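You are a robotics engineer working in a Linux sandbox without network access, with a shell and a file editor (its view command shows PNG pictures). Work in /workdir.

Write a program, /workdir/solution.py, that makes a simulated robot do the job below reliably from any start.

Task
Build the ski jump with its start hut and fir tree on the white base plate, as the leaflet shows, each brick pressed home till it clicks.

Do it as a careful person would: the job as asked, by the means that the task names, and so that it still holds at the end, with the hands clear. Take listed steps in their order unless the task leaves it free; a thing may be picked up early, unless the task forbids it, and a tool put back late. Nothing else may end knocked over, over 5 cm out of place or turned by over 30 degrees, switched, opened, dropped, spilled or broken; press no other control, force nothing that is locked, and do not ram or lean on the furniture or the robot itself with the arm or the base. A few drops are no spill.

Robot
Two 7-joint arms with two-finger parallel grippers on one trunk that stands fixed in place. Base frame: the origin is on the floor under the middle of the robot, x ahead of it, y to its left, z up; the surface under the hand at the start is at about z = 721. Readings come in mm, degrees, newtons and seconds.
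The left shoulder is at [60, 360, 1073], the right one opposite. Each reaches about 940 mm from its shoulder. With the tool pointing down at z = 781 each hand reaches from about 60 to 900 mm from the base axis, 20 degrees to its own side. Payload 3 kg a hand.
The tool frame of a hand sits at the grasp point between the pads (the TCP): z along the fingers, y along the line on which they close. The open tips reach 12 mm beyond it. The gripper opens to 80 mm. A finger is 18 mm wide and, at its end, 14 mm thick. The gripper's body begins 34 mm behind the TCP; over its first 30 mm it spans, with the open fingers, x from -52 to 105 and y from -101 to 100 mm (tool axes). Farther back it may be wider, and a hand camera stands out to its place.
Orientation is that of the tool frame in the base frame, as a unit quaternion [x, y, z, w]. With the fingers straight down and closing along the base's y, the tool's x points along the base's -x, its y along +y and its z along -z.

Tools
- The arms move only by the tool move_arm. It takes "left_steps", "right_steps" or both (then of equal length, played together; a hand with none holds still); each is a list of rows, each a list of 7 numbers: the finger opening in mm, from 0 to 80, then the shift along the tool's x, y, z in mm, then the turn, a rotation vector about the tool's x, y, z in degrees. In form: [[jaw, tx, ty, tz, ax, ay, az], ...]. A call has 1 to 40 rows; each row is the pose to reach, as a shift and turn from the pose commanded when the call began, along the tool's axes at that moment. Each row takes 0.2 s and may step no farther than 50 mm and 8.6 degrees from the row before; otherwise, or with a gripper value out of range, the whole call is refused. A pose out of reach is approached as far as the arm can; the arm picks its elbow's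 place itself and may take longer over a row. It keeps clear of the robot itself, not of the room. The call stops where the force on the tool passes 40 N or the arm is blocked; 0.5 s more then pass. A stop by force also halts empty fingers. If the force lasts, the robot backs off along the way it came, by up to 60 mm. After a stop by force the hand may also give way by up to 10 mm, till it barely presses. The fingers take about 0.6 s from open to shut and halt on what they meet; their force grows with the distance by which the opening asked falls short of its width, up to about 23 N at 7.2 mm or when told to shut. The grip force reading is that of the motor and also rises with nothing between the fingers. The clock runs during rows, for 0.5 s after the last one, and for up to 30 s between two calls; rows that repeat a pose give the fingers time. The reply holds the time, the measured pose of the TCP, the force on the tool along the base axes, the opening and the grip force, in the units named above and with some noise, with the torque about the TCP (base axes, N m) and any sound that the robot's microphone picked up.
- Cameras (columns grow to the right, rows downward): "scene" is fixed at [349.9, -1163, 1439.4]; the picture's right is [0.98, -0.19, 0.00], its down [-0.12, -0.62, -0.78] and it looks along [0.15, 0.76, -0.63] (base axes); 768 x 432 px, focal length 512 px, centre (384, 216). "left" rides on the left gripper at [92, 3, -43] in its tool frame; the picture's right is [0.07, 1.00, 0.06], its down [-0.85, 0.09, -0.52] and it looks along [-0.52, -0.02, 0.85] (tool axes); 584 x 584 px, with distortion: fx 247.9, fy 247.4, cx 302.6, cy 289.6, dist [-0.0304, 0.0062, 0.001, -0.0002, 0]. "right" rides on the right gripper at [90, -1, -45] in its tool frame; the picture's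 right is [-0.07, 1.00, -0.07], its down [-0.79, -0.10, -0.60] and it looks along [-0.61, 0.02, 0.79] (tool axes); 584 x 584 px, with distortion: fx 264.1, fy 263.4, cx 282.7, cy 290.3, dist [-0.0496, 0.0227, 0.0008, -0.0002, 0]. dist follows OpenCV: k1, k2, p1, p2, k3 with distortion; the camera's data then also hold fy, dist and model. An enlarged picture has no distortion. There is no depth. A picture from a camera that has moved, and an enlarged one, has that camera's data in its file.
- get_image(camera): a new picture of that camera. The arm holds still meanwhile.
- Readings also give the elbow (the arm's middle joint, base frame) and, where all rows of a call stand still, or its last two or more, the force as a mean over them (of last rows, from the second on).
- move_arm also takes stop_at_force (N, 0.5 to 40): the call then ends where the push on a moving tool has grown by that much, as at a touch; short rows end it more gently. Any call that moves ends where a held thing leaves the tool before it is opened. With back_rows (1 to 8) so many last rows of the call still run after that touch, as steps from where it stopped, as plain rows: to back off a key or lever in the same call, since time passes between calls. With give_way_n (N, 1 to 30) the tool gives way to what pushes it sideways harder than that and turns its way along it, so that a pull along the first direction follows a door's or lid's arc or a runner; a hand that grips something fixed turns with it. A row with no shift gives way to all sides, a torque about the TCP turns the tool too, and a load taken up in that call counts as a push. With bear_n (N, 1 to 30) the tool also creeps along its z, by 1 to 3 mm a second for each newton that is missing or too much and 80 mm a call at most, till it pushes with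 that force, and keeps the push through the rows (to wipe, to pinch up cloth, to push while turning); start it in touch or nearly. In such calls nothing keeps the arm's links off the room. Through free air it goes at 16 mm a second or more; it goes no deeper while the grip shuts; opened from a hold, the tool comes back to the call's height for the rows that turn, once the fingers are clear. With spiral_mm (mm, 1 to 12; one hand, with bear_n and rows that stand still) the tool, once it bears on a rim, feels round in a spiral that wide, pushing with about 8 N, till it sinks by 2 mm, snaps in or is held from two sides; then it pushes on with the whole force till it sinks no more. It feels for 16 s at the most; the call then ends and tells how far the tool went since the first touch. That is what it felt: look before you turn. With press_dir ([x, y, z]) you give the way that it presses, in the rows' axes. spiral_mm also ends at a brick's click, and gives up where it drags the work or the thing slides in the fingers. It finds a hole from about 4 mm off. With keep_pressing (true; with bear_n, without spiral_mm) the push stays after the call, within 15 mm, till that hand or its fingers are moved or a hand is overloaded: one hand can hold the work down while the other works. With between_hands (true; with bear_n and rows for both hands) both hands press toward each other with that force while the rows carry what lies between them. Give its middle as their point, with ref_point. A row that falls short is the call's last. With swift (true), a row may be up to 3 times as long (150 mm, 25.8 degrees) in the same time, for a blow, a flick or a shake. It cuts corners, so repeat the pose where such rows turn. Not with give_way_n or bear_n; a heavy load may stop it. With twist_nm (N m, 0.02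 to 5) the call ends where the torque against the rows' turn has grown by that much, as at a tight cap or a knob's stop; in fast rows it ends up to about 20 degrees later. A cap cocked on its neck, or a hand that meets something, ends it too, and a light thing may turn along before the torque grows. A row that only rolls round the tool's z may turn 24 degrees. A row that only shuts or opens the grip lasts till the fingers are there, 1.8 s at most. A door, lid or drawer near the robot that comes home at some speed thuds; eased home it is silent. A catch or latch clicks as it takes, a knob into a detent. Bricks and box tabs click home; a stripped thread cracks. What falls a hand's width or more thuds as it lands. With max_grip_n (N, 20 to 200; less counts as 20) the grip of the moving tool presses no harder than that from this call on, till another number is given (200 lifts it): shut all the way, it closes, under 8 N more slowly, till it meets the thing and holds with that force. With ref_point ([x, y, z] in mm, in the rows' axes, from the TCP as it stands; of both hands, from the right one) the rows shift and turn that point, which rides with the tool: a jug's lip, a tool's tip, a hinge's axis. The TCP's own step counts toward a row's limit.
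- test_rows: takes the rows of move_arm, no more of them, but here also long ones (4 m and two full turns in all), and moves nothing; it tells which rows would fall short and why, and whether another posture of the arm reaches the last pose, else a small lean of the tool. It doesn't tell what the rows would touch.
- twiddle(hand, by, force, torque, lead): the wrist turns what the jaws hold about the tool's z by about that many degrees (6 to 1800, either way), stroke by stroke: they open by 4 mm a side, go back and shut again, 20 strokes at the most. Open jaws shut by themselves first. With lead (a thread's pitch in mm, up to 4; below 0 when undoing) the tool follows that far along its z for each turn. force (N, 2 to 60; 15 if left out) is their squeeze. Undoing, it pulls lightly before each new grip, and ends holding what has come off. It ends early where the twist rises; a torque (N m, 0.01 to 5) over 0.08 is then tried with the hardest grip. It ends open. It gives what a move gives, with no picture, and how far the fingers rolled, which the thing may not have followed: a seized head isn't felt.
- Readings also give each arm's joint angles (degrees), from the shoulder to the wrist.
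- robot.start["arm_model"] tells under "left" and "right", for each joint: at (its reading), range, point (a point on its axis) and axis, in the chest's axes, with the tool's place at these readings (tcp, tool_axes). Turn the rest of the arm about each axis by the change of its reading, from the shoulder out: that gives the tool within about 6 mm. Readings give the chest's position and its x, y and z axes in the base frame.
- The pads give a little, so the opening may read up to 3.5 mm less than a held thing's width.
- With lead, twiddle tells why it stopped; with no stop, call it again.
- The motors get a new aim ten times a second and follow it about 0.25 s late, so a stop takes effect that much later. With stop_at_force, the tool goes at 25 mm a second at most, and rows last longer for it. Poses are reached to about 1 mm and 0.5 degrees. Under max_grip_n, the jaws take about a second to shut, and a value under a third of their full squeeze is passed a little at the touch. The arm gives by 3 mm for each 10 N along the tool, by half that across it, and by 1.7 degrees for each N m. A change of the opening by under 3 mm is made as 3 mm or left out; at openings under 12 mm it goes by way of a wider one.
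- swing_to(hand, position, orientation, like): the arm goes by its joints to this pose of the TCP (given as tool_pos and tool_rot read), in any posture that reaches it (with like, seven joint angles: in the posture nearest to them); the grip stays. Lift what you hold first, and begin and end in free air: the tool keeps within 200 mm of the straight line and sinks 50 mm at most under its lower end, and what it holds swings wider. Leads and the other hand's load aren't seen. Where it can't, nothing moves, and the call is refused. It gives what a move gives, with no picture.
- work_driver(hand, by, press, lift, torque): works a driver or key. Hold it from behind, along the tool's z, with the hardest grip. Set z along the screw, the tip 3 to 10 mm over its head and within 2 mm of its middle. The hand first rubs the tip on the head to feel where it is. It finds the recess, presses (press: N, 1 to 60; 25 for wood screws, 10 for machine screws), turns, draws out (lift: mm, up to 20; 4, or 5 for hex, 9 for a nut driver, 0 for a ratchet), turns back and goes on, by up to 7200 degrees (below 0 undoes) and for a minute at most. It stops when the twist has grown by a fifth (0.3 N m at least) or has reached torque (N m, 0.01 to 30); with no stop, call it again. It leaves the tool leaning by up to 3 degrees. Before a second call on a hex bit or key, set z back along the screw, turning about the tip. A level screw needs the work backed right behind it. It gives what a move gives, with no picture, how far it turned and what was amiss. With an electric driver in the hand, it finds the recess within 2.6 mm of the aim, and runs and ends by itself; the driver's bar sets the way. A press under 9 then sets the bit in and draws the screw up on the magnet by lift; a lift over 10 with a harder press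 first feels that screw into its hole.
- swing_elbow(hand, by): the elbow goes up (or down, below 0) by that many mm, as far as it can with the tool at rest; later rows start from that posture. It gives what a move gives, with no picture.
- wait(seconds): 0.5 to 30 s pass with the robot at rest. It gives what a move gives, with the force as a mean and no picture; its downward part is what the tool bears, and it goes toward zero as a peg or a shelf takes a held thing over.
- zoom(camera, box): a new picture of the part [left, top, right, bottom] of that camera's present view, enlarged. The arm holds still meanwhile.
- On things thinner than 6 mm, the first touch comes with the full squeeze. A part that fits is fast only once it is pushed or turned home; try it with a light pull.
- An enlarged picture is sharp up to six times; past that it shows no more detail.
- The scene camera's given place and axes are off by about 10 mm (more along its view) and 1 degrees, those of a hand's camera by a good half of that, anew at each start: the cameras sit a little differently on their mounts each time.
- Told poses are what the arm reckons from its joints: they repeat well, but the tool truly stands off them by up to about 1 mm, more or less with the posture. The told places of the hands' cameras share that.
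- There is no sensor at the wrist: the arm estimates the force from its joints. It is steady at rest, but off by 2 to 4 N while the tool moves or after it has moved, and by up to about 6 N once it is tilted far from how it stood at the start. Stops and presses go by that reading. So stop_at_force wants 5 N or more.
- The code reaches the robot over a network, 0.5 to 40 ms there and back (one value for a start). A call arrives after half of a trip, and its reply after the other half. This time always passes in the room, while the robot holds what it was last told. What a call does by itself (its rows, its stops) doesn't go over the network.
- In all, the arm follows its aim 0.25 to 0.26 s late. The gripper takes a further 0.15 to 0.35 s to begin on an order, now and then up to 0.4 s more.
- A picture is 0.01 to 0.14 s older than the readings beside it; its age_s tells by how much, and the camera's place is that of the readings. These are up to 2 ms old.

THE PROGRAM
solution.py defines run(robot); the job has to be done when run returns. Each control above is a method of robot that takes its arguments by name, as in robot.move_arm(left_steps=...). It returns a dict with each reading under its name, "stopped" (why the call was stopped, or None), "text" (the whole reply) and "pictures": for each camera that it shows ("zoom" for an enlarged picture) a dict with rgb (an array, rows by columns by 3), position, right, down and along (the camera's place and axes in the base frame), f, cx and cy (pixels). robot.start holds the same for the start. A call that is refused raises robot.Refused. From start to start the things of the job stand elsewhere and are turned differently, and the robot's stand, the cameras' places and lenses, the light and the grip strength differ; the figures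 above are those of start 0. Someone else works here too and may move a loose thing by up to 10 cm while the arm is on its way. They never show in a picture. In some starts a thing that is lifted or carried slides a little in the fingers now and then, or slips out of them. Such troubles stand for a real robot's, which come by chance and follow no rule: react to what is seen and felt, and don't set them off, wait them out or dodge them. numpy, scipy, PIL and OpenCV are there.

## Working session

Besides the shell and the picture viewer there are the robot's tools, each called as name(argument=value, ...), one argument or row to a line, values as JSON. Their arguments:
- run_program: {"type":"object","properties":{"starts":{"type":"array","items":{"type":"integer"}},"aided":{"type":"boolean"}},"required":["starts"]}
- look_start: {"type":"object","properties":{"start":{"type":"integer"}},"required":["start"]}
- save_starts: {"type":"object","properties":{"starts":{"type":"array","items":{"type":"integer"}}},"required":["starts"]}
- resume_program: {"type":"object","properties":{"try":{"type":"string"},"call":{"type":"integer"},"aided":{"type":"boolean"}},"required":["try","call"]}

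Start 0 reads:
clock: 0.0
left_tool_pos: [649.1, -17.3, 1007.4]
left_tool_rot: [-0.001, 1.0, 0.0, 0.0]
left_wrist_force: [0.0, 0.0, 0.0]
left_torque: [0.0, 0.0, 0.0]
left_opening: 80.0
left_grasp_force: 0.0
left_joint angles: [29.1, 30.1, 4.5, 85.5, -2.5, 64.5, 34.1]
left_elbow: [257.0, 243.2, 1304.9]
right_tool_pos: [370.7, -391.9, 1049.8]
right_tool_rot: [0.0, 1.0, 0.0, 0.0]
right_wrist_force: [0.0, 0.0, 0.0]
right_torque: [0.0, 0.0, 0.0]
right_opening: 80.0
right_grasp_force: 0.1
right_joint angles: [-5.6, -42.8, -0.2, 160.3, -0.2, 62.5, -5.7]
right_elbow: [-94.1, -345.1, 1361.1]
chest position: [0.0, -0.3, 1072.9]
chest axes: [[1.0, 0.0002, 0.0], [-0.0002, 1.0, 0.0], [0.0, 0.0, 1.0]]
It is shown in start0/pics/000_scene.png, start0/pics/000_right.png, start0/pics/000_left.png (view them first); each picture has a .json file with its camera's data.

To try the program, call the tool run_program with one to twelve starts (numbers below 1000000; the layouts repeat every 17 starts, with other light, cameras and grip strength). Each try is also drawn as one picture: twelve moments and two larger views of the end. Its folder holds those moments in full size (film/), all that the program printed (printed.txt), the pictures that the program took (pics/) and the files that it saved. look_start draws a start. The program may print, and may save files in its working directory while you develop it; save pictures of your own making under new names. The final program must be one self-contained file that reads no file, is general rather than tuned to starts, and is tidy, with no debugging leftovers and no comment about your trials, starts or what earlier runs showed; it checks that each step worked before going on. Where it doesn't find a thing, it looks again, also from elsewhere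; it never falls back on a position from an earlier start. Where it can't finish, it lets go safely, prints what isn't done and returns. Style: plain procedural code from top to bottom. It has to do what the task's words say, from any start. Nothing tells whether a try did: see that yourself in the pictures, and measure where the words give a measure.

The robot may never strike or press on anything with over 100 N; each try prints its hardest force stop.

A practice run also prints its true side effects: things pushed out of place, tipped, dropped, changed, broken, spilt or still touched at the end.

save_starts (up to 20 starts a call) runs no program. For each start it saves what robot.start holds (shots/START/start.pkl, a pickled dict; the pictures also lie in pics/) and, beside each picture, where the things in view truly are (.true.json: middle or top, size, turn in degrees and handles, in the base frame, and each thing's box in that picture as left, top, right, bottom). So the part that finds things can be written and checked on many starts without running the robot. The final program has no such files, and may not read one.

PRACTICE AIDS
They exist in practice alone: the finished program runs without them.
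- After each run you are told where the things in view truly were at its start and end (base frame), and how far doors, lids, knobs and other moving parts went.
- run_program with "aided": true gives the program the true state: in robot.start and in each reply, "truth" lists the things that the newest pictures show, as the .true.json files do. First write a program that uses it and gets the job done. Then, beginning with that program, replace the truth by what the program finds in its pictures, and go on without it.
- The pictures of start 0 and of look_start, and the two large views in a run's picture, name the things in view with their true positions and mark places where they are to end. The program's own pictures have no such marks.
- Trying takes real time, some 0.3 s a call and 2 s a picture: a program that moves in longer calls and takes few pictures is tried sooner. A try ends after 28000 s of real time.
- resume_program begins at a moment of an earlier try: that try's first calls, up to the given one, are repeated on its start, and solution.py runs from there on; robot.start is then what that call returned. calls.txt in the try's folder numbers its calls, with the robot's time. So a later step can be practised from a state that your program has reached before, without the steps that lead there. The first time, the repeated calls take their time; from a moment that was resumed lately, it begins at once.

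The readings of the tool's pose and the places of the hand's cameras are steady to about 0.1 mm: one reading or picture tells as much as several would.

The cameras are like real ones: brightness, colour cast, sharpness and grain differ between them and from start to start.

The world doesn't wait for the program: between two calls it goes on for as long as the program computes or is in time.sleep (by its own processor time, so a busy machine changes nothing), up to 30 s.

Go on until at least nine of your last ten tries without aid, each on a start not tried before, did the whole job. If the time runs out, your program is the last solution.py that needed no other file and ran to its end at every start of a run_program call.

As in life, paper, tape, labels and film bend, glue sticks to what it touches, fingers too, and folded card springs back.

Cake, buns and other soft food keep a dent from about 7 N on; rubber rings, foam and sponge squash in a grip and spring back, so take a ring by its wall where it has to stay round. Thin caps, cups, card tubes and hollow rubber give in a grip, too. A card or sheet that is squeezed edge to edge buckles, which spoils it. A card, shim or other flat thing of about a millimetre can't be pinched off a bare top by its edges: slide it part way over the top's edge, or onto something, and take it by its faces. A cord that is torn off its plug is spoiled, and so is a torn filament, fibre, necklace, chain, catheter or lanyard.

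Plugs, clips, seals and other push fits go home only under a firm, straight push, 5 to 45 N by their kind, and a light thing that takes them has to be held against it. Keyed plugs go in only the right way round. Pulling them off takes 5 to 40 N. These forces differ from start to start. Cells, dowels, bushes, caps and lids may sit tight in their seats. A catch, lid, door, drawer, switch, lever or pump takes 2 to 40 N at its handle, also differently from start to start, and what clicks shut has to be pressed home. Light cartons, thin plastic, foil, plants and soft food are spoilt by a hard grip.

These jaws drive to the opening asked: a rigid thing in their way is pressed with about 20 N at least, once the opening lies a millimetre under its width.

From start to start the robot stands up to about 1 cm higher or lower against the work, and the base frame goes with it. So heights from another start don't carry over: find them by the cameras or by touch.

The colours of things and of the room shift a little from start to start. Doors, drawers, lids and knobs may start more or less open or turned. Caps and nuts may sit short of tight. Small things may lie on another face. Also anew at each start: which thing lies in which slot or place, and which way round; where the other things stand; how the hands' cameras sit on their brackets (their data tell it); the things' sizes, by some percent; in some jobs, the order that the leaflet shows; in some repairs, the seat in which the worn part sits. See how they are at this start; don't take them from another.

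```bash
cd /workdir; ls -laR . | head -50; cat start0/pics/*.json; nproc; free -g; python3 -c "import cv2, numpy, scipy; print(cv2.__version__, numpy.__version__, scipy.__version__)"
```

```text
.:
total 16
drwxr-xr-x  4 agent agent 4096 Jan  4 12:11 .
drwxr-xr-x 22 root  root  4096 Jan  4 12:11 ..
drwxr-xr-x  2 agent agent 4096 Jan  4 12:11 pics
drwxr-xr-x  3 agent agent 4096 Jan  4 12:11 start0

./pics:
total 8
drwxr-xr-x 2 agent agent 4096 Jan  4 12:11 .
drwxr-xr-x 4 agent agent 4096 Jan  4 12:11 ..

./start0:
total 12
drwxr-xr-x 3 agent agent 4096 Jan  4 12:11 .
drwxr-xr-x 4 agent agent 4096 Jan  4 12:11 ..
drwxr-xr-x 2 agent agent 4096 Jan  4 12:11 pics

./start0/pics:
total 1632
drwxr-xr-x 2 agent agent   4096 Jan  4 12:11 .
drwxr-xr-x 3 agent agent   4096 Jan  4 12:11 ..
-rw-r--r-- 1 agent agent    276 Jan  1  1970 000_left.json
-rw-r--r-- 1 agent agent 542312 Jan  1  1970 000_left.png
-rw-r--r-- 1 agent agent    271 Jan  1  1970 000_right.json
-rw-r--r-- 1 agent agent 526692 Jan  1  1970 000_right.png
-rw-r--r-- 1 agent agent    198 Jan  1  1970 000_scene.json
-rw-r--r-- 1 agent agent 574278 Jan  1  1970 000_scene.png
{"position": [556.6, -14.7, 1049.4], "right": [-0.0699, 0.9954, -0.0644], "down": [0.8493, 0.0932, 0.5196], "along": [0.5232, -0.0183, -0.8521], "f": 247.9, "cx": 302.6, "cy": 289.6, "fy": 247.4, "dist": [-0.0304, 0.0062, 0.001, -0.0002, 0], "model": "radial", "age_s": 0.045}{"position": [280.2, -393.2, 1095.2], "right": [0.0689, 0.995, 0.0729], "down": [0.7902, -0.099, 0.6048], "along": [0.609, 0.016, -0.793], "f": 264.1, "cx": 282.7, "cy": 290.3, "fy": 263.4, "dist": [-0.0496, 0.0227, 0.0008, -0.0002, 0], "model": "radial", "age_s": 0.034}{"position": [349.9, -1163.0, 1439.4], "right": [0.9817, -0.1904, 0.0], "down": [-0.1195, -0.6162, -0.7785],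 "along": [0.1482, 0.7643, -0.6277], "f": 512.5, "cx": 384.0, "cy": 216.0, "age_s": 0.051}2
               total        used        free      shared  buff/cache   available
Mem:               3           0           3           0           0           3
Swap:              0           0           0
4.12.0 2.3.5 1.16.1
```

View /workdir/start0/pics/000_scene.png

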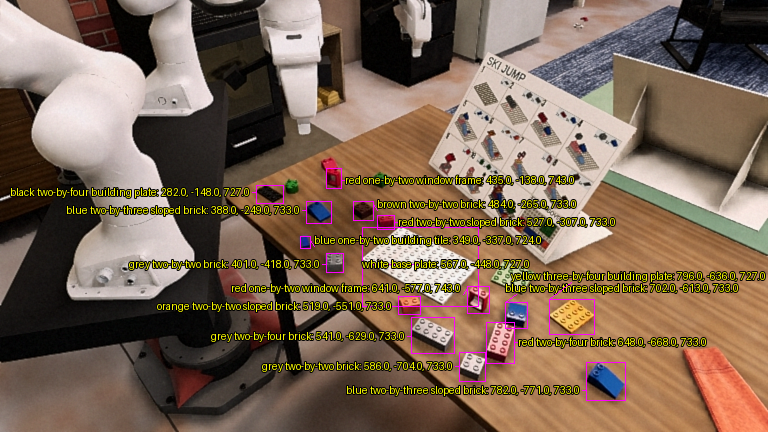

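View /workdir/start0/pics/000_right.png

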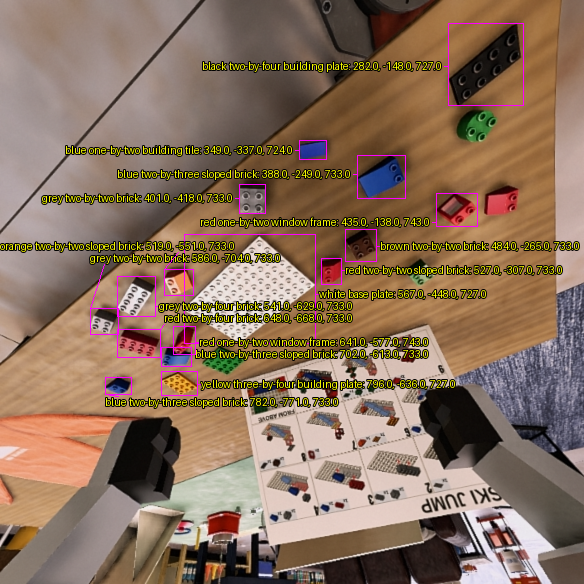

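View /workdir/start0/pics/000_left.png

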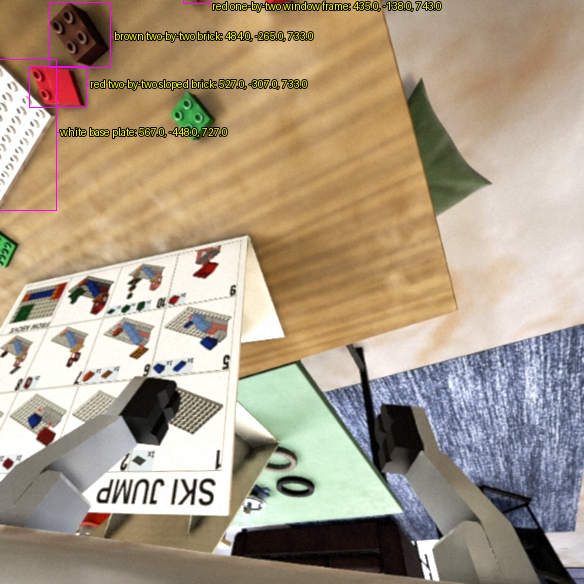

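save_starts(
  starts=[0,1,2,3,4,5,6,7,8,9,10,11,12,13,14,15,16],
)

```text
shots/0: start.pkl, pics/000_scene.true.json, pics/000_right.true.json, pics/000_left.true.json
shots/1: start.pkl, pics/000_scene.true.json, pics/000_right.true.json, pics/000_left.true.json
shots/2: start.pkl, pics/000_scene.true.json, pics/000_right.true.json, pics/000_left.true.json
shots/3: start.pkl, pics/000_scene.true.json, pics/000_right.true.json, pics/000_left.true.json
shots/4: start.pkl, pics/000_scene.true.json, pics/000_right.true.json, pics/000_left.true.json
shots/5: start.pkl, pics/000_scene.true.json, pics/000_right.true.json, pics/000_left.true.json
shots/6: start.pkl, pics/000_scene.true.json, pics/000_right.true.json, pics/000_left.true.json
shots/7: start.pkl, pics/000_scene.true.json, pics/000_right.true.json, pics/000_left.true.json
shots/8: start.pkl, pics/000_scene.true.json, pics/000_right.true.json, pics/000_left.true.json
shots/9: start.pkl, pics/000_scene.true.json, pics/000_right.true.json, pics/000_left.true.json
shots/10: start.pkl, pics/000_scene.true.json, pics/000_right.true.json, pics/000_left.true.json
shots/11: start.pkl, pics/000_scene.true.json, pics/000_right.true.json, pics/000_left.true.json
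shots/12: start.pkl, pics/000_scene.true.json, pics/000_right.true.json, pics/000_left.true.json
shots/13: start.pkl, pics/000_scene.true.json, pics/000_right.true.json, pics/000_left.true.json
shots/14: start.pkl, pics/000_scene.true.json, pics/000_right.true.json, pics/000_left.true.json
shots/15: start.pkl, pics/000_scene.true.json, pics/000_right.true.json, pics/000_left.true.json
shots/16: start.pkl, pics/000_scene.true.json, pics/000_right.true.json, pics/000_left.true.json
```

```bash
cd /workdir; ls -la shots/0 shots/0/pics; cat shots/0/pics/000_scene.true.json; echo; python3 -c "
import pickle
d=pickle.load(open('shots/0/start.pkl','rb'))
for k,v in d.items():
    if k=='pictures':
        for c,p in v.items(): print(c,{a:(b if a!='rgb' else b.shape) for a,b in p.items()})
    else: print(k,v)
"
```

```text
shots/0:
total 2988
drwxr-xr-x  3 agent agent    4096 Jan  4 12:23 .
drwxr-xr-x 19 agent agent    4096 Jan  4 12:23 ..
drwxr-xr-x  2 agent agent    4096 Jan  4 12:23 pics
-rw-r--r--  1 agent agent 3046521 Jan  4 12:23 start.pkl

shots/0/pics:
total 1612
drwxr-xr-x 2 agent agent   4096 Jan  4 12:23 .
drwxr-xr-x 3 agent agent   4096 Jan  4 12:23 ..
-rw-r--r-- 1 agent agent    276 Jan  1  1970 000_left.json
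-rw-r--r-- 1 agent agent 547317 Jan  1  1970 000_left.png
-rw-r--r-- 1 agent agent   2644 Jan  1  1970 000_left.true.json
-rw-r--r-- 1 agent agent    271 Jan  1  1970 000_right.json
-rw-r--r-- 1 agent agent 500801 Jan  1  1970 000_right.png
-rw-r--r-- 1 agent agent   3002 Jan  1  1970 000_right.true.json
-rw-r--r-- 1 agent agent    198 Jan  1  1970 000_scene.json
-rw-r--r-- 1 agent agent 561891 Jan  1  1970 000_scene.png
-rw-r--r-- 1 agent agent   3004 Jan  1  1970 000_scene.true.json
{"time_s": 0.0, "things": [{"name": "white base plate", "centre": [567.0, -448.0, 727.0], "size": [192.0, 128.0, 11.0], "yaw": 130.0, "tilt": 0, "foot_top_z": [721.0, 732.0], "box": [362, 227, 478, 306]}, {"name": "grey two-by-four brick", "centre": [541.0, -629.0, 733.0], "size": [64.0, 32.0, 23.0], "yaw": 136.0, "tilt": 0, "foot_top_z": [721.0, 745.0], "box": [411, 317, 454, 353]}, {"name": "grey two-by-two brick", "centre": [401.0, -418.0, 733.0], "size": [32.0, 32.0, 23.0], "yaw": 82.0, "tilt": 0, "foot_top_z": [721.0, 745.0], "box": [326, 253, 343, 272]}, {"name": "blue two-by-three sloped brick", "centre": [388.0, -249.0, 733.0], "size": [48.0, 32.0, 23.0], "yaw": -58.0, "tilt": 0, "foot_top_z": [721.0, 745.0], "box": [306, 201, 331, 223]}, {"name": "red two-by-four brick", "centre": [648.0, -668.0, 733.0], "size": [64.0, 32.0, 23.0], "yaw": -125.0, "tilt": 0, "foot_top_z": [721.0, 745.0], "box": [486, 322, 514, 363]}, {"name": "blue two-by-three sloped brick", "centre": [702.0, -613.0, 733.0], "size": [48.0, 32.0, 23.0], "yaw": 59.0, "tilt": 0, "foot_top_z": [721.0, 745.0], "box": [505, 302, 527, 328]}, {"name": "grey two-by-two brick", "centre": [586.0, -704.0, 733.0], "size": [32.0, 32.0, 23.0], "yaw": 142.0, "tilt": 0, "foot_top_z": [721.0, 745.0], "box": [459, 352, 485, 381]}, {"name":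 "blue two-by-three sloped brick", "centre": [782.0, -771.0, 733.0], "size": [48.0, 32.0, 23.0], "yaw": -55.0, "tilt": 0, "foot_top_z": [721.0, 745.0], "box": [586, 362, 625, 400]}, {"name": "blue one-by-two building tile", "centre": [349.0, -337.0, 724.0], "size": [32.0, 16.0, 6.0], "yaw": -86.0, "tilt": 0, "foot_top_z": [721.0, 728.0], "box": [300, 236, 310, 248]}, {"name": "orange two-by-two sloped brick", "centre": [519.0, -551.0, 733.0], "size": [32.0, 32.0, 23.0], "yaw": 93.0, "tilt": 0, "foot_top_z": [721.0, 745.0], "box": [398, 296, 420, 314]}, {"name": "yellow three-by-four building plate", "centre": [796.0, -636.0, 727.0], "size": [64.0, 48.0, 11.0], "yaw": 25.0, "tilt": 0, "foot_top_z": [721.0, 732.0], "box": [549, 299, 594, 334]}, {"name": "red one-by-two window frame", "centre": [641.0, -577.0, 743.0], "size": [32.0, 16.0, 43.0], "yaw": -51.0, "tilt": 0, "foot_top_z": [721.0, 764.0], "box": [467, 286, 489, 313]}, {"name": "red one-by-two window frame", "centre": [435.0, -138.0, 743.0], "size": [32.0, 16.0, 43.0], "yaw": 139.0, "tilt": 0, "foot_top_z": [721.0, 764.0], "box": [326, 168, 341, 188]}, {"name": "black two-by-four building plate", "centre": [282.0, -148.0, 727.0], "size": [64.0, 32.0, 11.0], "yaw": -54.0, "tilt": 0, "foot_top_z": [721.0, 732.0], "box": [256, 185, 283, 203]}, {"name": "brown two-by-two brick", "centre": [484.0, -265.0, 733.0], "size": [32.0, 32.0, 23.0], "yaw": -61.0, "tilt": 0, "foot_top_z": [721.0, 745.0], "box": [353, 201, 373, 220]}, {"name": "red two-by-two sloped brick", "centre": [527.0, -307.0, 733.0], "size": [32.0, 32.0, 23.0], "yaw": 92.0, "tilt": 0, "foot_top_z": [721.0, 745.0], "box": [377, 215, 394, 229]}]}
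stopped None
text clock: 0.0
left_tool_pos: [649.1, -17.3, 1007.4]
left_tool_rot: [-0.001, 1.0, 0.0, 0.0]
left_wrist_force: [0.0, 0.0, 0.0]
left_torque: [0.0, 0.0, 0.0]
left_opening: 80.0
left_grasp_force: 0.0
left_joint angles: [29.1, 30.1, 4.5, 85.5, -2.5, 64.5, 34.1]
left_elbow: [257.0, 243.2, 1304.9]
right_tool_pos: [370.7, -391.9, 1049.8]
right_tool_rot: [0.0, 1.0, 0.0, 0.0]
right_wrist_force: [0.0, 0.0, 0.0]
right_torque: [0.0, 0.0, 0.0]
right_opening: 80.0
right_grasp_force: 0.1
right_joint angles: [-5.6, -42.8, -0.2, 160.3, -0.2, 62.5, -5.7]
right_elbow: [-94.1, -345.1, 1361.1]
chest position: [0.0, -0.3, 1072.9]
chest axes: [[1.0, 0.0002, 0.0], [-0.0002, 1.0, 0.0], [0.0, 0.0, 1.0]]
clock 0.0
left_tool_pos [649.1, -17.3, 1007.4]
left_tool_rot [-0.001, 1.0, 0.0, 0.0]
left_wrist_force [0.0, 0.0, 0.0]
left_torque [0.0, 0.0, 0.0]
left_opening 80.0
left_grasp_force 0.0
left_joint angles [29.1, 30.1, 4.5, 85.5, -2.5, 64.5, 34.1]
left_elbow [257.0, 243.2, 1304.9]
right_tool_pos [370.7, -391.9, 1049.8]
right_tool_rot [0.0, 1.0, 0.0, 0.0]
right_wrist_force [0.0, 0.0, 0.0]
right_torque [0.0, 0.0, 0.0]
right_opening 80.0
right_grasp_force 0.1
right_joint angles [-5.6, -42.8, -0.2, 160.3, -0.2, 62.5, -5.7]
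right_elbow [-94.1, -345.1, 1361.1]
chest position [0.0, -0.3, 1072.9]
chest axes [[1.0, 0.0002, 0.0], [-0.0002, 1.0, 0.0], [0.0, 0.0, 1.0]]
scene {'position': array([  349.9, -1163. ,  1439.4]), 'right': array([ 0.9817, -0.1904,  0.    ]), 'down': array([-0.1195, -0.6162, -0.7785]), 'along': array([ 0.1482,  0.7643, -0.6277]), 'f': 512.5, 'cx': 384.0, 'cy': 216.0, 'age_s': 0.051, 'rgb': (432, 768, 3)}
right {'position': array([ 280.2, -393.2, 1095.2]), 'right': array([0.0689, 0.995 , 0.0729]), 'down': array([ 0.7902, -0.099 ,  0.6048]), 'along': array([ 0.609,  0.016, -0.793]), 'f': 264.1, 'cx': 282.7, 'cy': 290.3, 'fy': 263.4, 'dist': array([-0.0496,  0.0227,  0.0008, -0.0002,  0.    ]), 'model': 'radial', 'age_s': 0.034, 'rgb': (584, 584, 3)}
left {'position': array([ 556.6,  -14.7, 1049.4]), 'right': array([-0.0699,  0.9954, -0.0644]), 'down': array([0.8493, 0.0932, 0.5196]), 'along': array([ 0.5232, -0.0183, -0.8521]), 'f': 247.9, 'cx': 302.6, 'cy': 289.6, 'fy': 247.4, 'dist': array([-0.0304,  0.0062,  0.001 , -0.0002,  0.    ]), 'model': 'radial', 'age_s': 0.045, 'rgb': (584, 584, 3)}
arm_model {'left': {'at': [29.05, 30.06, 4.52, 85.51, -2.49, 64.5, 34.08], 'range': [[-164.0, 164.0], [-99.0, 99.0], [-164.0, 164.0], [6.0, 174.0], [-164.0, 164.0], [-33.0, 179.0], [-209.0, 119.0]], 'point': [[60.0, 360.0, 0.0], [60.0, 360.0, 0.0], [198.4, 283.1, 273.5], [257.4, 242.9, 232.3], [576.1, 31.9, 141.6], [576.1, 31.9, 141.6], [649.0, -17.4, 34.6]], 'axis': [[0.0, 0.0, -1.0], [0.4856, 0.8742, 0.0], [-0.4379, 0.2432, -0.8655], [0.5437, 0.8383, -0.0395], [-0.748, 0.5054, 0.4301], [0.5597, 0.8287, -0.0003], [-0.0002, 0.0005, 1.0]], 'slides': [False, False, False, False, False, False, False], 'tcp': [649.0, -17.4, -65.4], 'tool_axes': [[-1.0, -0.0008, -0.0002], [-0.0008, 1.0, -0.0005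], [0.0002, -0.0005, -1.0]]}, 'right': {'at': [-5.65, -42.84, -0.21, 160.32, -0.22, 62.53, -5.72], 'range': [[-164.0, 164.0], [-99.0, 99.0], [-164.0, 164.0], [6.0, 174.0], [-164.0, 164.0], [-33.0, 179.0], [-209.0, 119.0]], 'point': [[60.0, -360.0, 0.0], [60.0, -360.0, 0.0], [-153.8, -338.8, 231.7], [-93.7, -345.1, 287.8], [283.2, -383.1, 183.8], [283.2, -383.1, 183.8], [370.7, -392.0, 76.8]], 'axis': [[0.0, 0.0, 1.0], [0.0984, 0.9951, 0.0], [-0.6766, 0.0669, 0.7333], [0.1011, 0.9949, 0.0025], [0.8827, -0.0885, -0.4615], [0.0994, 0.9951, -0.0009], [-0.0003, -0.0009, -1.0]], 'slides': [False, False, False, False, False, False, False], 'tcp': [370.7, -392.1, -23.2], 'tool_axes': [[-1.0, -0.0003, 0.0003], [-0.0003, 1.0, -0.0009], [-0.0003, -0.0009, -1.0]]}}
```

```bash
cd /workdir; cat > truth.py <<'E'
import json,glob,pickle,sys
for s in range(17):
    seen={}
    for f in glob.glob(f'shots/{s}/pics/*.true.json'):
        for t in json.load(open(f))['things']:
            seen[(t['name'],tuple(t.get('centre',t.get('top',[]))))]=t
    d=pickle.load(open(f'shots/{s}/start.pkl','rb'))
    print('==',s,d['left_tool_pos'],d['right_tool_pos'],d['pictures']['scene']['position'])
    for k,t in sorted(seen.items()):
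        if s<3 or 'plate' in t['name'] and 'base' in t['name'] or '-by-' not in t['name']:
            print('  ',{a:b for a,b in t.items() if a!='box'}.values())
E
python3 truth.py
python3 -c "
from PIL import Image
for k in range(3):
    W=Image.new('RGB',(768*2,432*3))
    for i in range(6):
        s=k*6+i
        if s<17: W.paste(Image.open(f'shots/{s}/pics/000_scene.png'),((i%2)*768,(i//2)*432))
    W.save(f'pics/m{k}.png')
"
```

```text
== 0 [649.1, -17.3, 1007.4] [370.7, -391.9, 1049.8] [  349.9 -1163.   1439.4]
   dict_values(['black two-by-four building plate', [282.0, -148.0, 727.0], [64.0, 32.0, 11.0], -54.0, 0, [721.0, 732.0]])
   dict_values(['blue one-by-two building tile', [349.0, -337.0, 724.0], [32.0, 16.0, 6.0], -86.0, 0, [721.0, 728.0]])
   dict_values(['blue two-by-three sloped brick', [388.0, -249.0, 733.0], [48.0, 32.0, 23.0], -58.0, 0, [721.0, 745.0]])
   dict_values(['blue two-by-three sloped brick', [702.0, -613.0, 733.0], [48.0, 32.0, 23.0], 59.0, 0, [721.0, 745.0]])
   dict_values(['blue two-by-three sloped brick', [782.0, -771.0, 733.0], [48.0, 32.0, 23.0], -55.0, 0, [721.0, 745.0]])
   dict_values(['brown two-by-two brick', [484.0, -265.0, 733.0], [32.0, 32.0, 23.0], -61.0, 0, [721.0, 745.0]])
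   dict_values(['grey two-by-four brick', [541.0, -629.0, 733.0], [64.0, 32.0, 23.0], 136.0, 0, [721.0, 745.0]])
   dict_values(['grey two-by-two brick', [401.0, -418.0, 733.0], [32.0, 32.0, 23.0], 82.0, 0, [721.0, 745.0]])
   dict_values(['grey two-by-two brick', [586.0, -704.0, 733.0], [32.0, 32.0, 23.0], 142.0, 0, [721.0, 745.0]])
   dict_values(['orange two-by-two sloped brick', [519.0, -551.0, 733.0], [32.0, 32.0, 23.0], 93.0, 0, [721.0, 745.0]])
   dict_values(['red one-by-two window frame', [435.0, -138.0, 743.0], [32.0, 16.0, 43.0], 139.0, 0, [721.0, 764.0]])
   dict_values(['red one-by-two window frame', [641.0, -577.0, 743.0], [32.0, 16.0, 43.0], -51.0, 0, [721.0, 764.0]])
   dict_values(['red two-by-four brick', [648.0, -668.0, 733.0], [64.0, 32.0, 23.0], -125.0, 0, [721.0, 745.0]])
   dict_values(['red two-by-two sloped brick', [527.0, -307.0, 733.0], [32.0, 32.0, 23.0], 92.0, 0, [721.0, 745.0]])
   dict_values(['white base plate', [567.0, -448.0, 727.0], [192.0, 128.0, 11.0], 130.0, 0, [721.0, 732.0]])
   dict_values(['yellow three-by-four building plate', [796.0, -636.0, 727.0], [64.0, 48.0, 11.0], 25.0, 0, [721.0, 732.0]])
== 1 [482.7, -46.8, 1022.8] [405.4, -398.2, 981.1] [  652.5 -1058.9  1378.6]
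   dict_values(['black two-by-four building plate', [304.0, -110.0, 730.0], [64.0, 32.0, 11.0], -66.0, 0, [725.0, 736.0]])
   dict_values(['blue one-by-two building tile', [475.0, -133.0, 728.0], [32.0, 16.0, 6.0], -49.0, 0, [725.0, 731.0]])
   dict_values(['blue two-by-three sloped brick', [673.0, -496.0, 737.0], [48.0, 32.0, 23.0], 131.0, 0, [725.0, 748.0]])
   dict_values(['blue two-by-three sloped brick', [709.0, -574.0, 737.0], [48.0, 32.0, 23.0], -37.0, 0, [725.0, 748.0]])
   dict_values(['blue two-by-three sloped brick', [797.0, -569.0, 737.0], [48.0, 32.0, 23.0], -114.0, 0, [725.0, 748.0]])
   dict_values(['brown two-by-two brick', [456.0, -22.0, 737.0], [32.0, 32.0, 23.0], -26.0, 0, [725.0, 748.0]])
   dict_values(['grey two-by-four brick', [364.0, -89.0, 737.0], [64.0, 32.0, 23.0], 115.0, 0, [725.0, 748.0]])
   dict_values(['grey two-by-two brick', [453.0, -278.0, 737.0], [32.0, 32.0, 23.0], 144.0, 0, [725.0, 748.0]])
   dict_values(['grey two-by-two brick', [537.0, -36.0, 737.0], [32.0, 32.0, 23.0], 152.0, 0, [725.0, 748.0]])
   dict_values(['orange two-by-two sloped brick', [847.0, -453.0, 737.0], [32.0, 32.0, 23.0], 156.0, 0, [725.0, 748.0]])
   dict_values(['red one-by-two window frame', [506.0, -85.0, 746.0], [32.0, 16.0, 43.0], 138.0, 0, [725.0, 768.0]])
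   dict_values(['red one-by-two window frame', [657.0, -434.0, 746.0], [32.0, 16.0, 43.0], -49.0, 0, [725.0, 768.0]])
   dict_values(['red two-by-four brick', [389.0, -33.0, 737.0], [64.0, 32.0, 23.0], -46.0, 0, [725.0, 748.0]])
   dict_values(['red two-by-two sloped brick', [525.0, -174.0, 737.0], [32.0, 32.0, 23.0], 127.0, 0, [725.0, 748.0]])
   dict_values(['white base plate', [625.0, -280.0, 730.0], [192.0, 128.0, 11.0], 139.0, 0, [725.0, 736.0]])
   dict_values(['yellow three-by-four building plate', [927.0, -470.0, 730.0], [64.0, 48.0, 11.0], -45.0, 0, [725.0, 736.0]])
== 2 [483.7, -40.3, 1010.3] [441.0, -542.6, 991.7] [ 645.4 -950.2 1649.7]
   dict_values(['black two-by-four building plate', [419.0, -43.0, 726.0], [64.0, 32.0, 11.0], -55.0, 0, [721.0, 731.0]])
   dict_values(['blue one-by-two building tile', [441.0, -131.0, 724.0], [32.0, 16.0, 6.0], -40.0, 0, [721.0, 727.0]])
   dict_values(['blue two-by-three sloped brick', [429.0, -214.0, 732.0], [48.0, 32.0, 23.0], -31.0, 0, [721.0, 744.0]])
   dict_values(['blue two-by-three sloped brick', [485.0, -113.0, 732.0], [48.0, 32.0, 23.0], 107.0, 0, [721.0, 744.0]])
   dict_values(['blue two-by-three sloped brick', [635.0, -710.0, 732.0], [48.0, 32.0, 23.0], 126.0, 0, [721.0, 744.0]])
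   dict_values(['brown two-by-two brick', [492.0, -8.0, 732.0], [32.0, 32.0, 23.0], -19.0, 0, [721.0, 744.0]])
   dict_values(['grey two-by-four brick', [824.0, -725.0, 732.0], [64.0, 32.0, 23.0], 92.0, 0, [721.0, 744.0]])
   dict_values(['grey two-by-two brick', [555.0, -217.0, 732.0], [32.0, 32.0, 23.0], 140.0, 0, [721.0, 744.0]])
   dict_values(['grey two-by-two brick', [699.0, -666.0, 732.0], [32.0, 32.0, 23.0], 119.0, 0, [721.0, 744.0]])
   dict_values(['orange two-by-two sloped brick', [448.0, -389.0, 732.0], [32.0, 32.0, 23.0], 141.0, 0, [721.0, 744.0]])
   dict_values(['red one-by-two window frame', [397.0, -252.0, 742.0], [32.0, 16.0, 43.0], 150.0, 0, [721.0, 763.0]])
   dict_values(['red one-by-two window frame', [524.0, -519.0, 742.0], [32.0, 16.0, 43.0], -40.0, 0, [721.0, 763.0]])
   dict_values(['red two-by-four brick', [325.0, -101.0, 732.0], [64.0, 32.0, 23.0], -64.0, 0, [721.0, 744.0]])
   dict_values(['red two-by-two sloped brick', [589.0, -634.0, 732.0], [32.0, 32.0, 23.0], 127.0, 0, [721.0, 744.0]])
   dict_values(['white base plate', [615.0, -395.0, 726.0], [192.0, 128.0, 11.0], 116.0, 0, [721.0, 731.0]])
   dict_values(['yellow three-by-four building plate', [732.0, -530.0, 726.0], [64.0, 48.0, 11.0], -50.0, 0, [721.0, 731.0]])
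== 3 [409.3, -37.7, 1055.0] [455.1, -494.2, 963.3] [  559.7 -1715.8  1759.4]
   dict_values(['white base plate', [656.0, -310.0, 723.0], [192.0, 128.0, 11.0], 138.0, 0, [718.0, 729.0]])
== 4 [485.3, -13.2, 961.8] [338.0, -395.2, 1060.3] [  800.  -1154.6  1329.5]
   dict_values(['white base plate', [667.0, -317.0, 727.0], [192.0, 128.0, 11.0], 133.0, 0, [722.0, 732.0]])
== 5 [660.5, -28.4, 965.4] [386.0, -437.4, 983.8] [  744.4 -1106.5  1487.5]
   dict_values(['white base plate', [622.0, -431.0, 729.0], [192.0, 128.0, 11.0], 121.0, 0, [724.0, 735.0]])
== 6 [616.5, -17.7, 1044.0] [418.7, -536.2, 996.2] [  577.7 -1919.1  1715.3]
   dict_values(['white base plate', [563.0, -424.0, 729.0], [192.0, 128.0, 11.0], 152.0, 0, [724.0, 734.0]])
== 7 [537.0, 39.7, 1057.6] [484.6, -491.1, 959.6] [ -90.7  -34.9 1368. ]
   dict_values(['white base plate', [678.0, -286.0, 724.0], [192.0, 128.0, 11.0], 116.0, 0, [718.0, 729.0]])
== 8 [482.4, 49.5, 1031.6] [446.7, -434.2, 1038.7] [  671.4 -1003.   1436.7]
   dict_values(['white base plate', [709.0, -298.0, 733.0], [192.0, 128.0, 11.0], 113.0, 0, [728.0, 739.0]])
== 9 [482.0, 49.4, 983.1] [236.7, -740.9, 993.1] [  754.7 -1235.   1364. ]
   dict_values(['white base plate', [620.0, -327.0, 732.0], [192.0, 128.0, 11.0], 173.0, 0, [726.0, 737.0]])
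== 10 [483.4, 39.4, 1006.1] [432.3, -335.2, 968.3] [  786.5 -1392.3  1494.8]
   dict_values(['white base plate', [677.0, -219.0, 723.0], [192.0, 128.0, 11.0], 136.0, 0, [717.0, 728.0]])
== 11 [479.8, -71.1, 987.0] [444.4, -503.7, 989.0] [ 791.7 -849.  1620.7]
   dict_values(['white base plate', [622.0, -359.0, 721.0], [192.0, 128.0, 11.0], 152.0, 0, [716.0, 727.0]])
== 12 [484.6, -23.4, 1003.0] [459.7, -453.5, 990.5] [  813.5 -1018.   1432.4]
   dict_values(['white base plate', [655.0, -306.0, 720.0], [192.0, 128.0, 11.0], 157.0, 0, [715.0, 726.0]])
== 13 [479.9, -73.4, 1019.4] [391.0, -509.1, 1045.6] [  665.7 -1256.5  1343.5]
   dict_values(['white base plate', [609.0, -373.0, 720.0], [192.0, 128.0, 11.0], 117.0, 0, [714.0, 725.0]])
== 14 [523.8, -7.8, 974.8] [483.3, -402.9, 1010.0] [  836.4 -1077.   1485.6]
   dict_values(['white base plate', [599.0, -369.0, 728.0], [192.0, 128.0, 11.0], 121.0, 0, [723.0, 734.0]])
== 15 [477.1, -84.4, 990.9] [410.5, -531.8, 962.1] [  529.  -1395.2  1657.9]
   dict_values(['white base plate', [666.0, -414.0, 715.0], [192.0, 128.0, 11.0], 123.0, 0, [710.0, 721.0]])
== 16 [480.5, -64.8, 1036.1] [405.6, -496.6, 1052.0] [  288.9 -1199.2  1389.8]
   dict_values(['white base plate', [615.0, -345.0, 735.0], [192.0, 128.0, 11.0], 130.0, 0, [729.0, 740.0]])
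```

View /workdir/pics/m0.png

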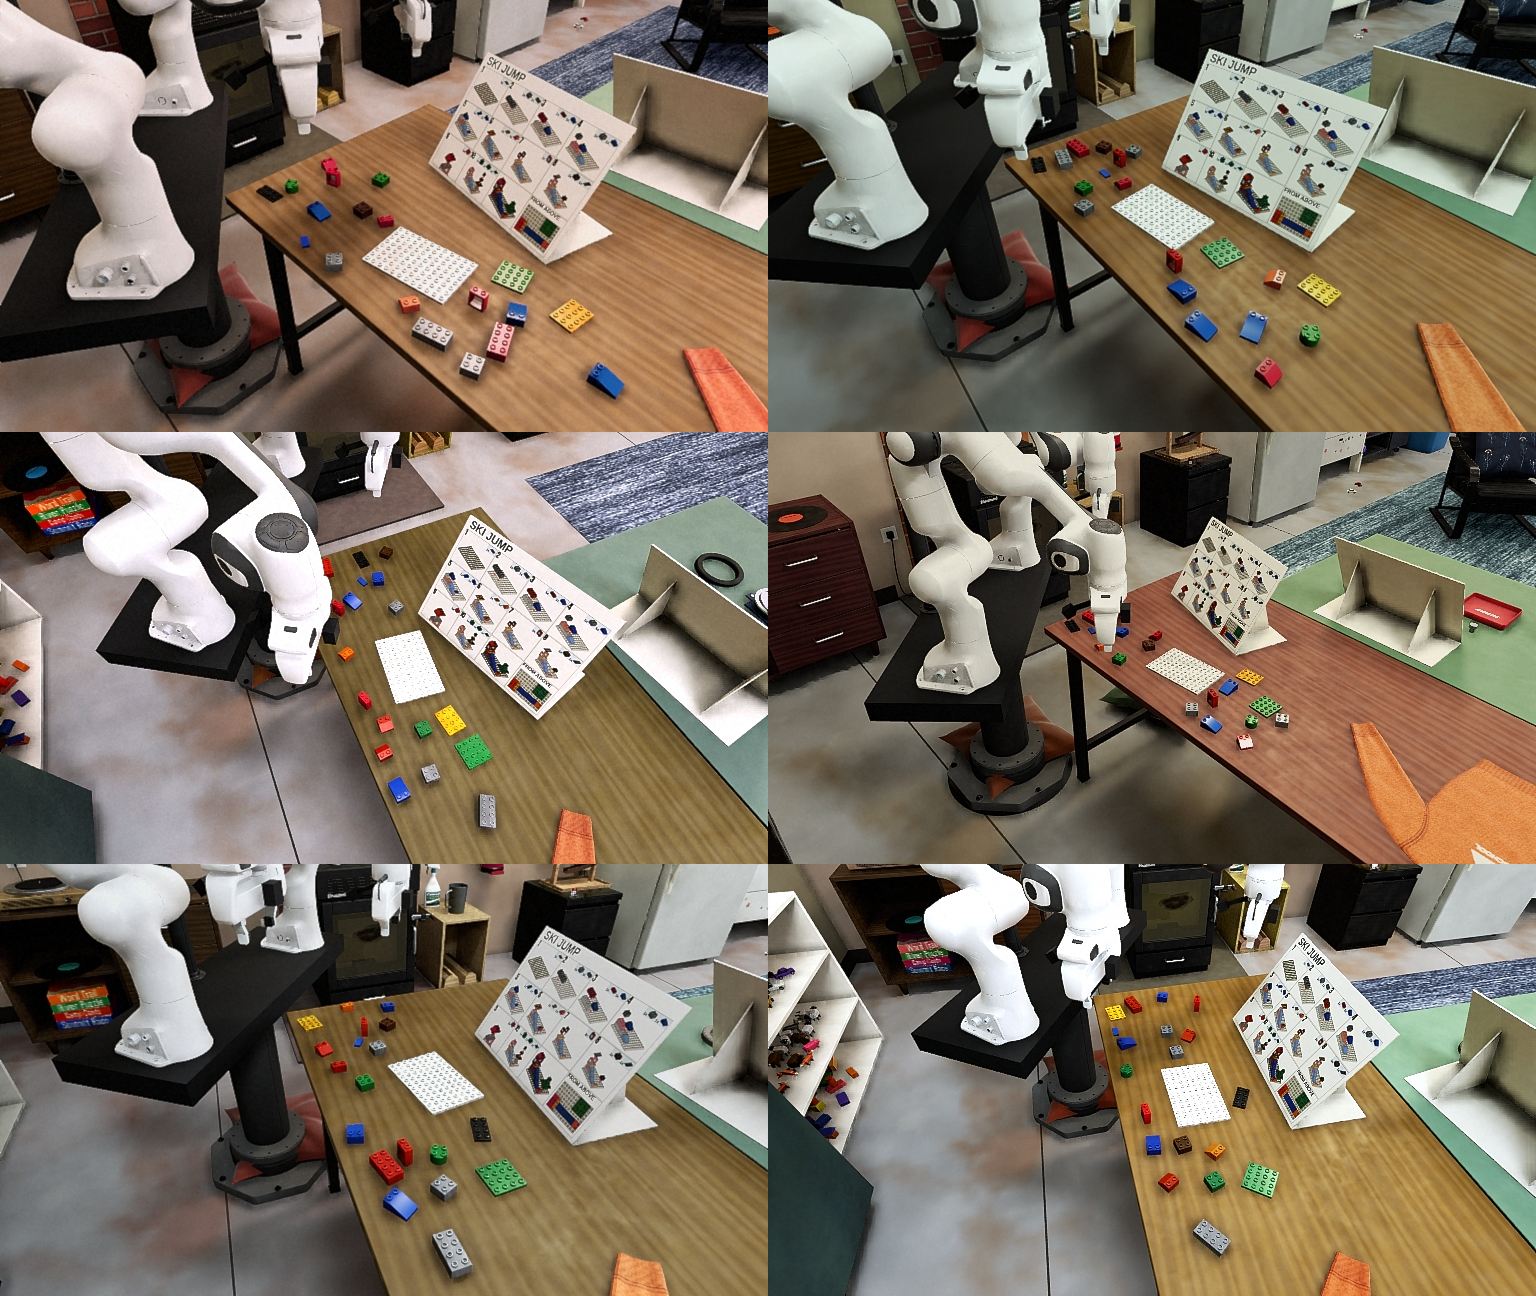

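```bash
cd /workdir; cat > solution.py <<'E'
import numpy as np, pickle
from PIL import Image
def run(robot):
    r=robot.zoom(camera='scene',box=[420,45,650,275])
    print(r['text']); print({k:(v if k!='rgb' else v.shape) for k,v in r['pictures']['zoom'].items()})
    r=robot.zoom(camera='right',box=[240,315,490,560])
    print(r['text']); print({k:(v if k!='rgb' else v.shape) for k,v in r['pictures']['zoom'].items()})
    r=robot.zoom(camera='right',box=[240,350,337,447])
    print(r['text']); print({k:(v if k!='rgb' else v.shape) for k,v in r['pictures']['zoom'].items()})
    print(r.get('truth'))
    r=robot.move_arm(right_steps=[[80,0,0,10,0,0,0]])
    print(r['text'], r.keys(), r['pictures'].keys())
    print([a for a in dir(robot)])
E
```

```text
(no output)
```

run_program(
  starts=[0],
  aided=true,
)

```text
start 0: the program ran to its end; ended at 1 s after 4 calls; force stops 0; side effects: none; picture: runs/002_start0/film.png
truly, at the start (base frame, mm): white base plate middle [567.0, -448.0, 727.0], turned 130.0 degrees; grey two-by-four brick middle [541.0, -629.0, 733.0], turned 136.0 degrees; grey two-by-two brick middle [401.0, -418.0, 733.0], turned 82.0 degrees; blue two-by-three sloped brick middle [388.0, -249.0, 733.0], turned -58.0 degrees; red two-by-four brick middle [648.0, -668.0, 733.0], turned -125.0 degrees; blue two-by-three sloped brick middle [702.0, -613.0, 733.0], turned 59.0 degrees; grey two-by-two brick middle [586.0, -704.0, 733.0], turned 142.0 degrees; blue two-by-three sloped brick middle [782.0, -771.0, 733.0], turned -55.0 degrees; blue one-by-two building tile middle [349.0, -337.0, 724.0], turned -86.0 degrees; orange two-by-two sloped brick middle [519.0, -551.0, 733.0], turned 93.0 degrees; yellow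 three-by-four building plate middle [796.0, -636.0, 727.0], turned 25.0 degrees; red one-by-two window frame middle [641.0, -577.0, 743.0], turned -51.0 degrees; red one-by-two window frame middle [435.0, -138.0, 743.0], turned 139.0 degrees; black two-by-four building plate middle [282.0, -148.0, 727.0], turned -54.0 degrees; brown two-by-two brick middle [484.0, -265.0, 733.0], turned -61.0 degrees; red two-by-two sloped brick middle [527.0, -307.0, 733.0], turned 92.0 degrees
truly, at the end (base frame, mm): white base plate middle [567.0, -448.0, 727.0], turned 130.0 degrees; grey two-by-four brick middle [541.0, -629.0, 733.0], turned 136.0 degrees; grey two-by-two brick middle [401.0, -418.0, 733.0], turned 82.0 degrees; blue two-by-three sloped brick middle [388.0, -249.0, 733.0], turned -58.0 degrees; red two-by-four brick middle [648.0, -668.0, 733.0], turned -125.0 degrees; blue two-by-three sloped brick middle [702.0, -613.0, 733.0], turned 59.0 degrees; grey two-by-two brick middle [586.0, -704.0, 733.0], turned 142.0 degrees; blue two-by-three sloped brick middle [782.0, -771.0, 733.0], turned -55.0 degrees; blue one-by-two building tile middle [349.0, -337.0, 724.0], turned -86.0 degrees; orange two-by-two sloped brick middle [519.0, -551.0, 733.0], turned 93.0 degrees; yellow three-by-four building plate middle [796.0, -636.0, 727.0], turned 25.0 degrees; red one-by-two window frame middle [641.0, -577.0, 743.0], turned -51.0 degrees; red one-by-two window frame middle [435.0, -138.0, 743.0], turned 139.0 degrees; black two-by-four building plate middle [282.0, -148.0, 727.0], turned -54.0 degrees; brown two-by-two brick middle [484.0, -265.0, 733.0], turned -61.0 degrees; red two-by-two sloped brick middle [527.0, -307.0, 733.0], turned 92.0 degrees
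_top_z': [721.0, 732.0]}, {'name': 'red one-by-two window frame', 'centre': [641.0, -577.0, 743.0], 'size': [32.0, 16.0, 43.0], 'yaw': -51.0, 'tilt': 0, 'foot_top_z': [721.0, 764.0]}, {'name': 'red one-by-two window frame', 'centre': [435.0, -138.0, 743.0], 'size': [32.0, 16.0, 43.0], 'yaw': 139.0, 'tilt': 0, 'foot_top_z': [721.0, 764.0]}, {'name': 'black two-by-four building plate', 'centre': [282.0, -148.0, 727.0], 'size': [64.0, 32.0, 11.0], 'yaw': -54.0, 'tilt': 0, 'foot_top_z': [721.0, 732.0]}, {'name': 'brown two-by-two brick', 'centre': [484.0, -265.0, 733.0], 'size': [32.0, 32.0, 23.0], 'yaw': -61.0, 'tilt': 0, 'foot_top_z': [721.0, 745.0]}, {'name': 'red two-by-two sloped brick', 'centre': [527.0, -307.0, 733.0], 'size': [32.0, 32.0, 23.0], 'yaw': 92.0, 'tilt': 0, 'foot_top_z': [721.0, 745.0]}]
clock: 1.3
left_tool_pos: [649.1, -17.3, 1007.5]
left_tool_rot: [-0.001, 1.0, 0.0, 0.0]
left_wrist_force: [0.0, 0.0, -0.1]
left_torque: [0.02, -0.04, 0.02]
left_opening: 80.0
left_grasp_force: 0.2
left_joint angles: [29.0, 30.0, 4.5, 85.5, -2.5, 64.5, 34.1]
left_elbow: [257.0, 243.2, 1304.9]
right_tool_pos: [370.8, -392.0, 1039.4]
right_tool_rot: [0.0, 1.0, -0.001, 0.0]
right_wrist_force: [-1.2, -0.3, 0.0]
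right_torque: [0.06, -0.05, 0.11]
right_opening: 80.0
right_grasp_force: 0.0
right_joint angles: [-5.6, -42.1, -0.2, 161.5, -0.2, 60.7, -5.7]
right_elbow: [-90.0, -346.2, 1363.0]
right joints allow a turn about the tool's z of: [180.0, -260.0]
chest position: [0.0, -0.3, 1072.9]
chest axes: [[1.0, 0.0, 0.0], [0.0, 1.0, 0.0], [0.0, 0.0, 1.0]] dict_keys(['stopped', 'text', 'clock', 'left_tool_pos', 'left_tool_rot', 'left_wrist_force', 'left_torque', 'left_opening', 'left_grasp_force', 'left_joint angles', 'left_elbow', 'right_tool_pos', 'right_tool_rot', 'right_wrist_force', 'right_torque', 'right_opening', 'right_grasp_force', 'right_joint angles', 'right_elbow', "right joints allow a turn about the tool's z of", 'chest position', 'chest axes', 'truth', 'pictures']) dict_keys([])
['Refused', '__class__', '__copy__', '__deepcopy__', '__delattr__', '__dict__', '__dir__', '__doc__', '__eq__', '__firstlineno__', '__format__', '__ge__', '__getattr__', '__getattribute__', '__getstate__', '__gt__', '__hash__', '__init__', '__init_subclass__', '__le__', '__lt__', '__module__', '__ne__', '__new__', '__reduce__', '__reduce_ex__', '__repr__', '__setattr__', '__sizeof__', '__static_attributes__', '__str__', '__subclasshook__', '__weakref__', '_answer', '_n', 'start']
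```

```bash
cd /workdir; ls -R runs/002_start0; cat runs/002_start0/calls.txt; grep -a position runs/002_start0/printed.txt | grep -a right
```

```text
runs/002_start0:
calls.txt
film
film.png
pics
printed.txt
solution.py

runs/002_start0/film:
00_0s.png
01_0s.png
02_0s.png
03_0s.png
04_0s.png
05_0s.png
06_1s.png
07_1s.png
08_1s.png
09_1s.png
10_1s.png
11_1s.png

runs/002_start0/pics:
000_left.json
000_left.png
000_right.json
000_right.png
000_scene.json
000_scene.png
001_zoom.json
001_zoom.png
002_zoom.json
002_zoom.png
003_zoom.json
003_zoom.png
1 0.0 s zoom
2 0.1 s zoom
3 0.1 s zoom
4 1.3 s move_arm
{'position': array([  349.9, -1163. ,  1439.4]), 'right': array([ 0.9817, -0.1904,  0.    ]), 'down': array([-0.1195, -0.6162, -0.7785]), 'along': array([ 0.1482,  0.7643, -0.6277]), 'f': 962.6, 'cx': 100.4, 'cy': 321.2, 'age_s': 0.091, 'rgb': (432, 768, 3)}
{'position': array([ 280.2, -393.3, 1095.2]), 'right': array([0.0685, 0.995 , 0.0725]), 'down': array([ 0.79  , -0.0985,  0.6051]), 'along': array([ 0.6092,  0.0159, -0.7928]), 'f': 600.8, 'cx': 99.5, 'cy': -51.7, 'age_s': 0.038, 'rgb': (584, 584, 3)}
{'position': array([ 280.2, -393.3, 1095.2]), 'right': array([0.0685, 0.995 , 0.0725]), 'down': array([ 0.79  , -0.0985,  0.6051]), 'along': array([ 0.6092,  0.0159, -0.7928]), 'f': 1548.4, 'cx': 257.2, 'cy': -351.6, 'age_s': 0.025, 'rgb': (584, 584, 3)}
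chest axes: [[1.0, 0.0, 0.0], [0.0, 1.0, 0.0], [0.0, 0.0, 1.0]] dict_keys(['stopped', 'text', 'clock', 'left_tool_pos', 'left_tool_rot', 'left_wrist_force', 'left_torque', 'left_opening', 'left_grasp_force', 'left_joint angles', 'left_elbow', 'right_tool_pos', 'right_tool_rot', 'right_wrist_force', 'right_torque', 'right_opening', 'right_grasp_force', 'right_joint angles', 'right_elbow', "right joints allow a turn about the tool's z of", 'chest position', 'chest axes', 'truth', 'pictures']) dict_keys([])
```

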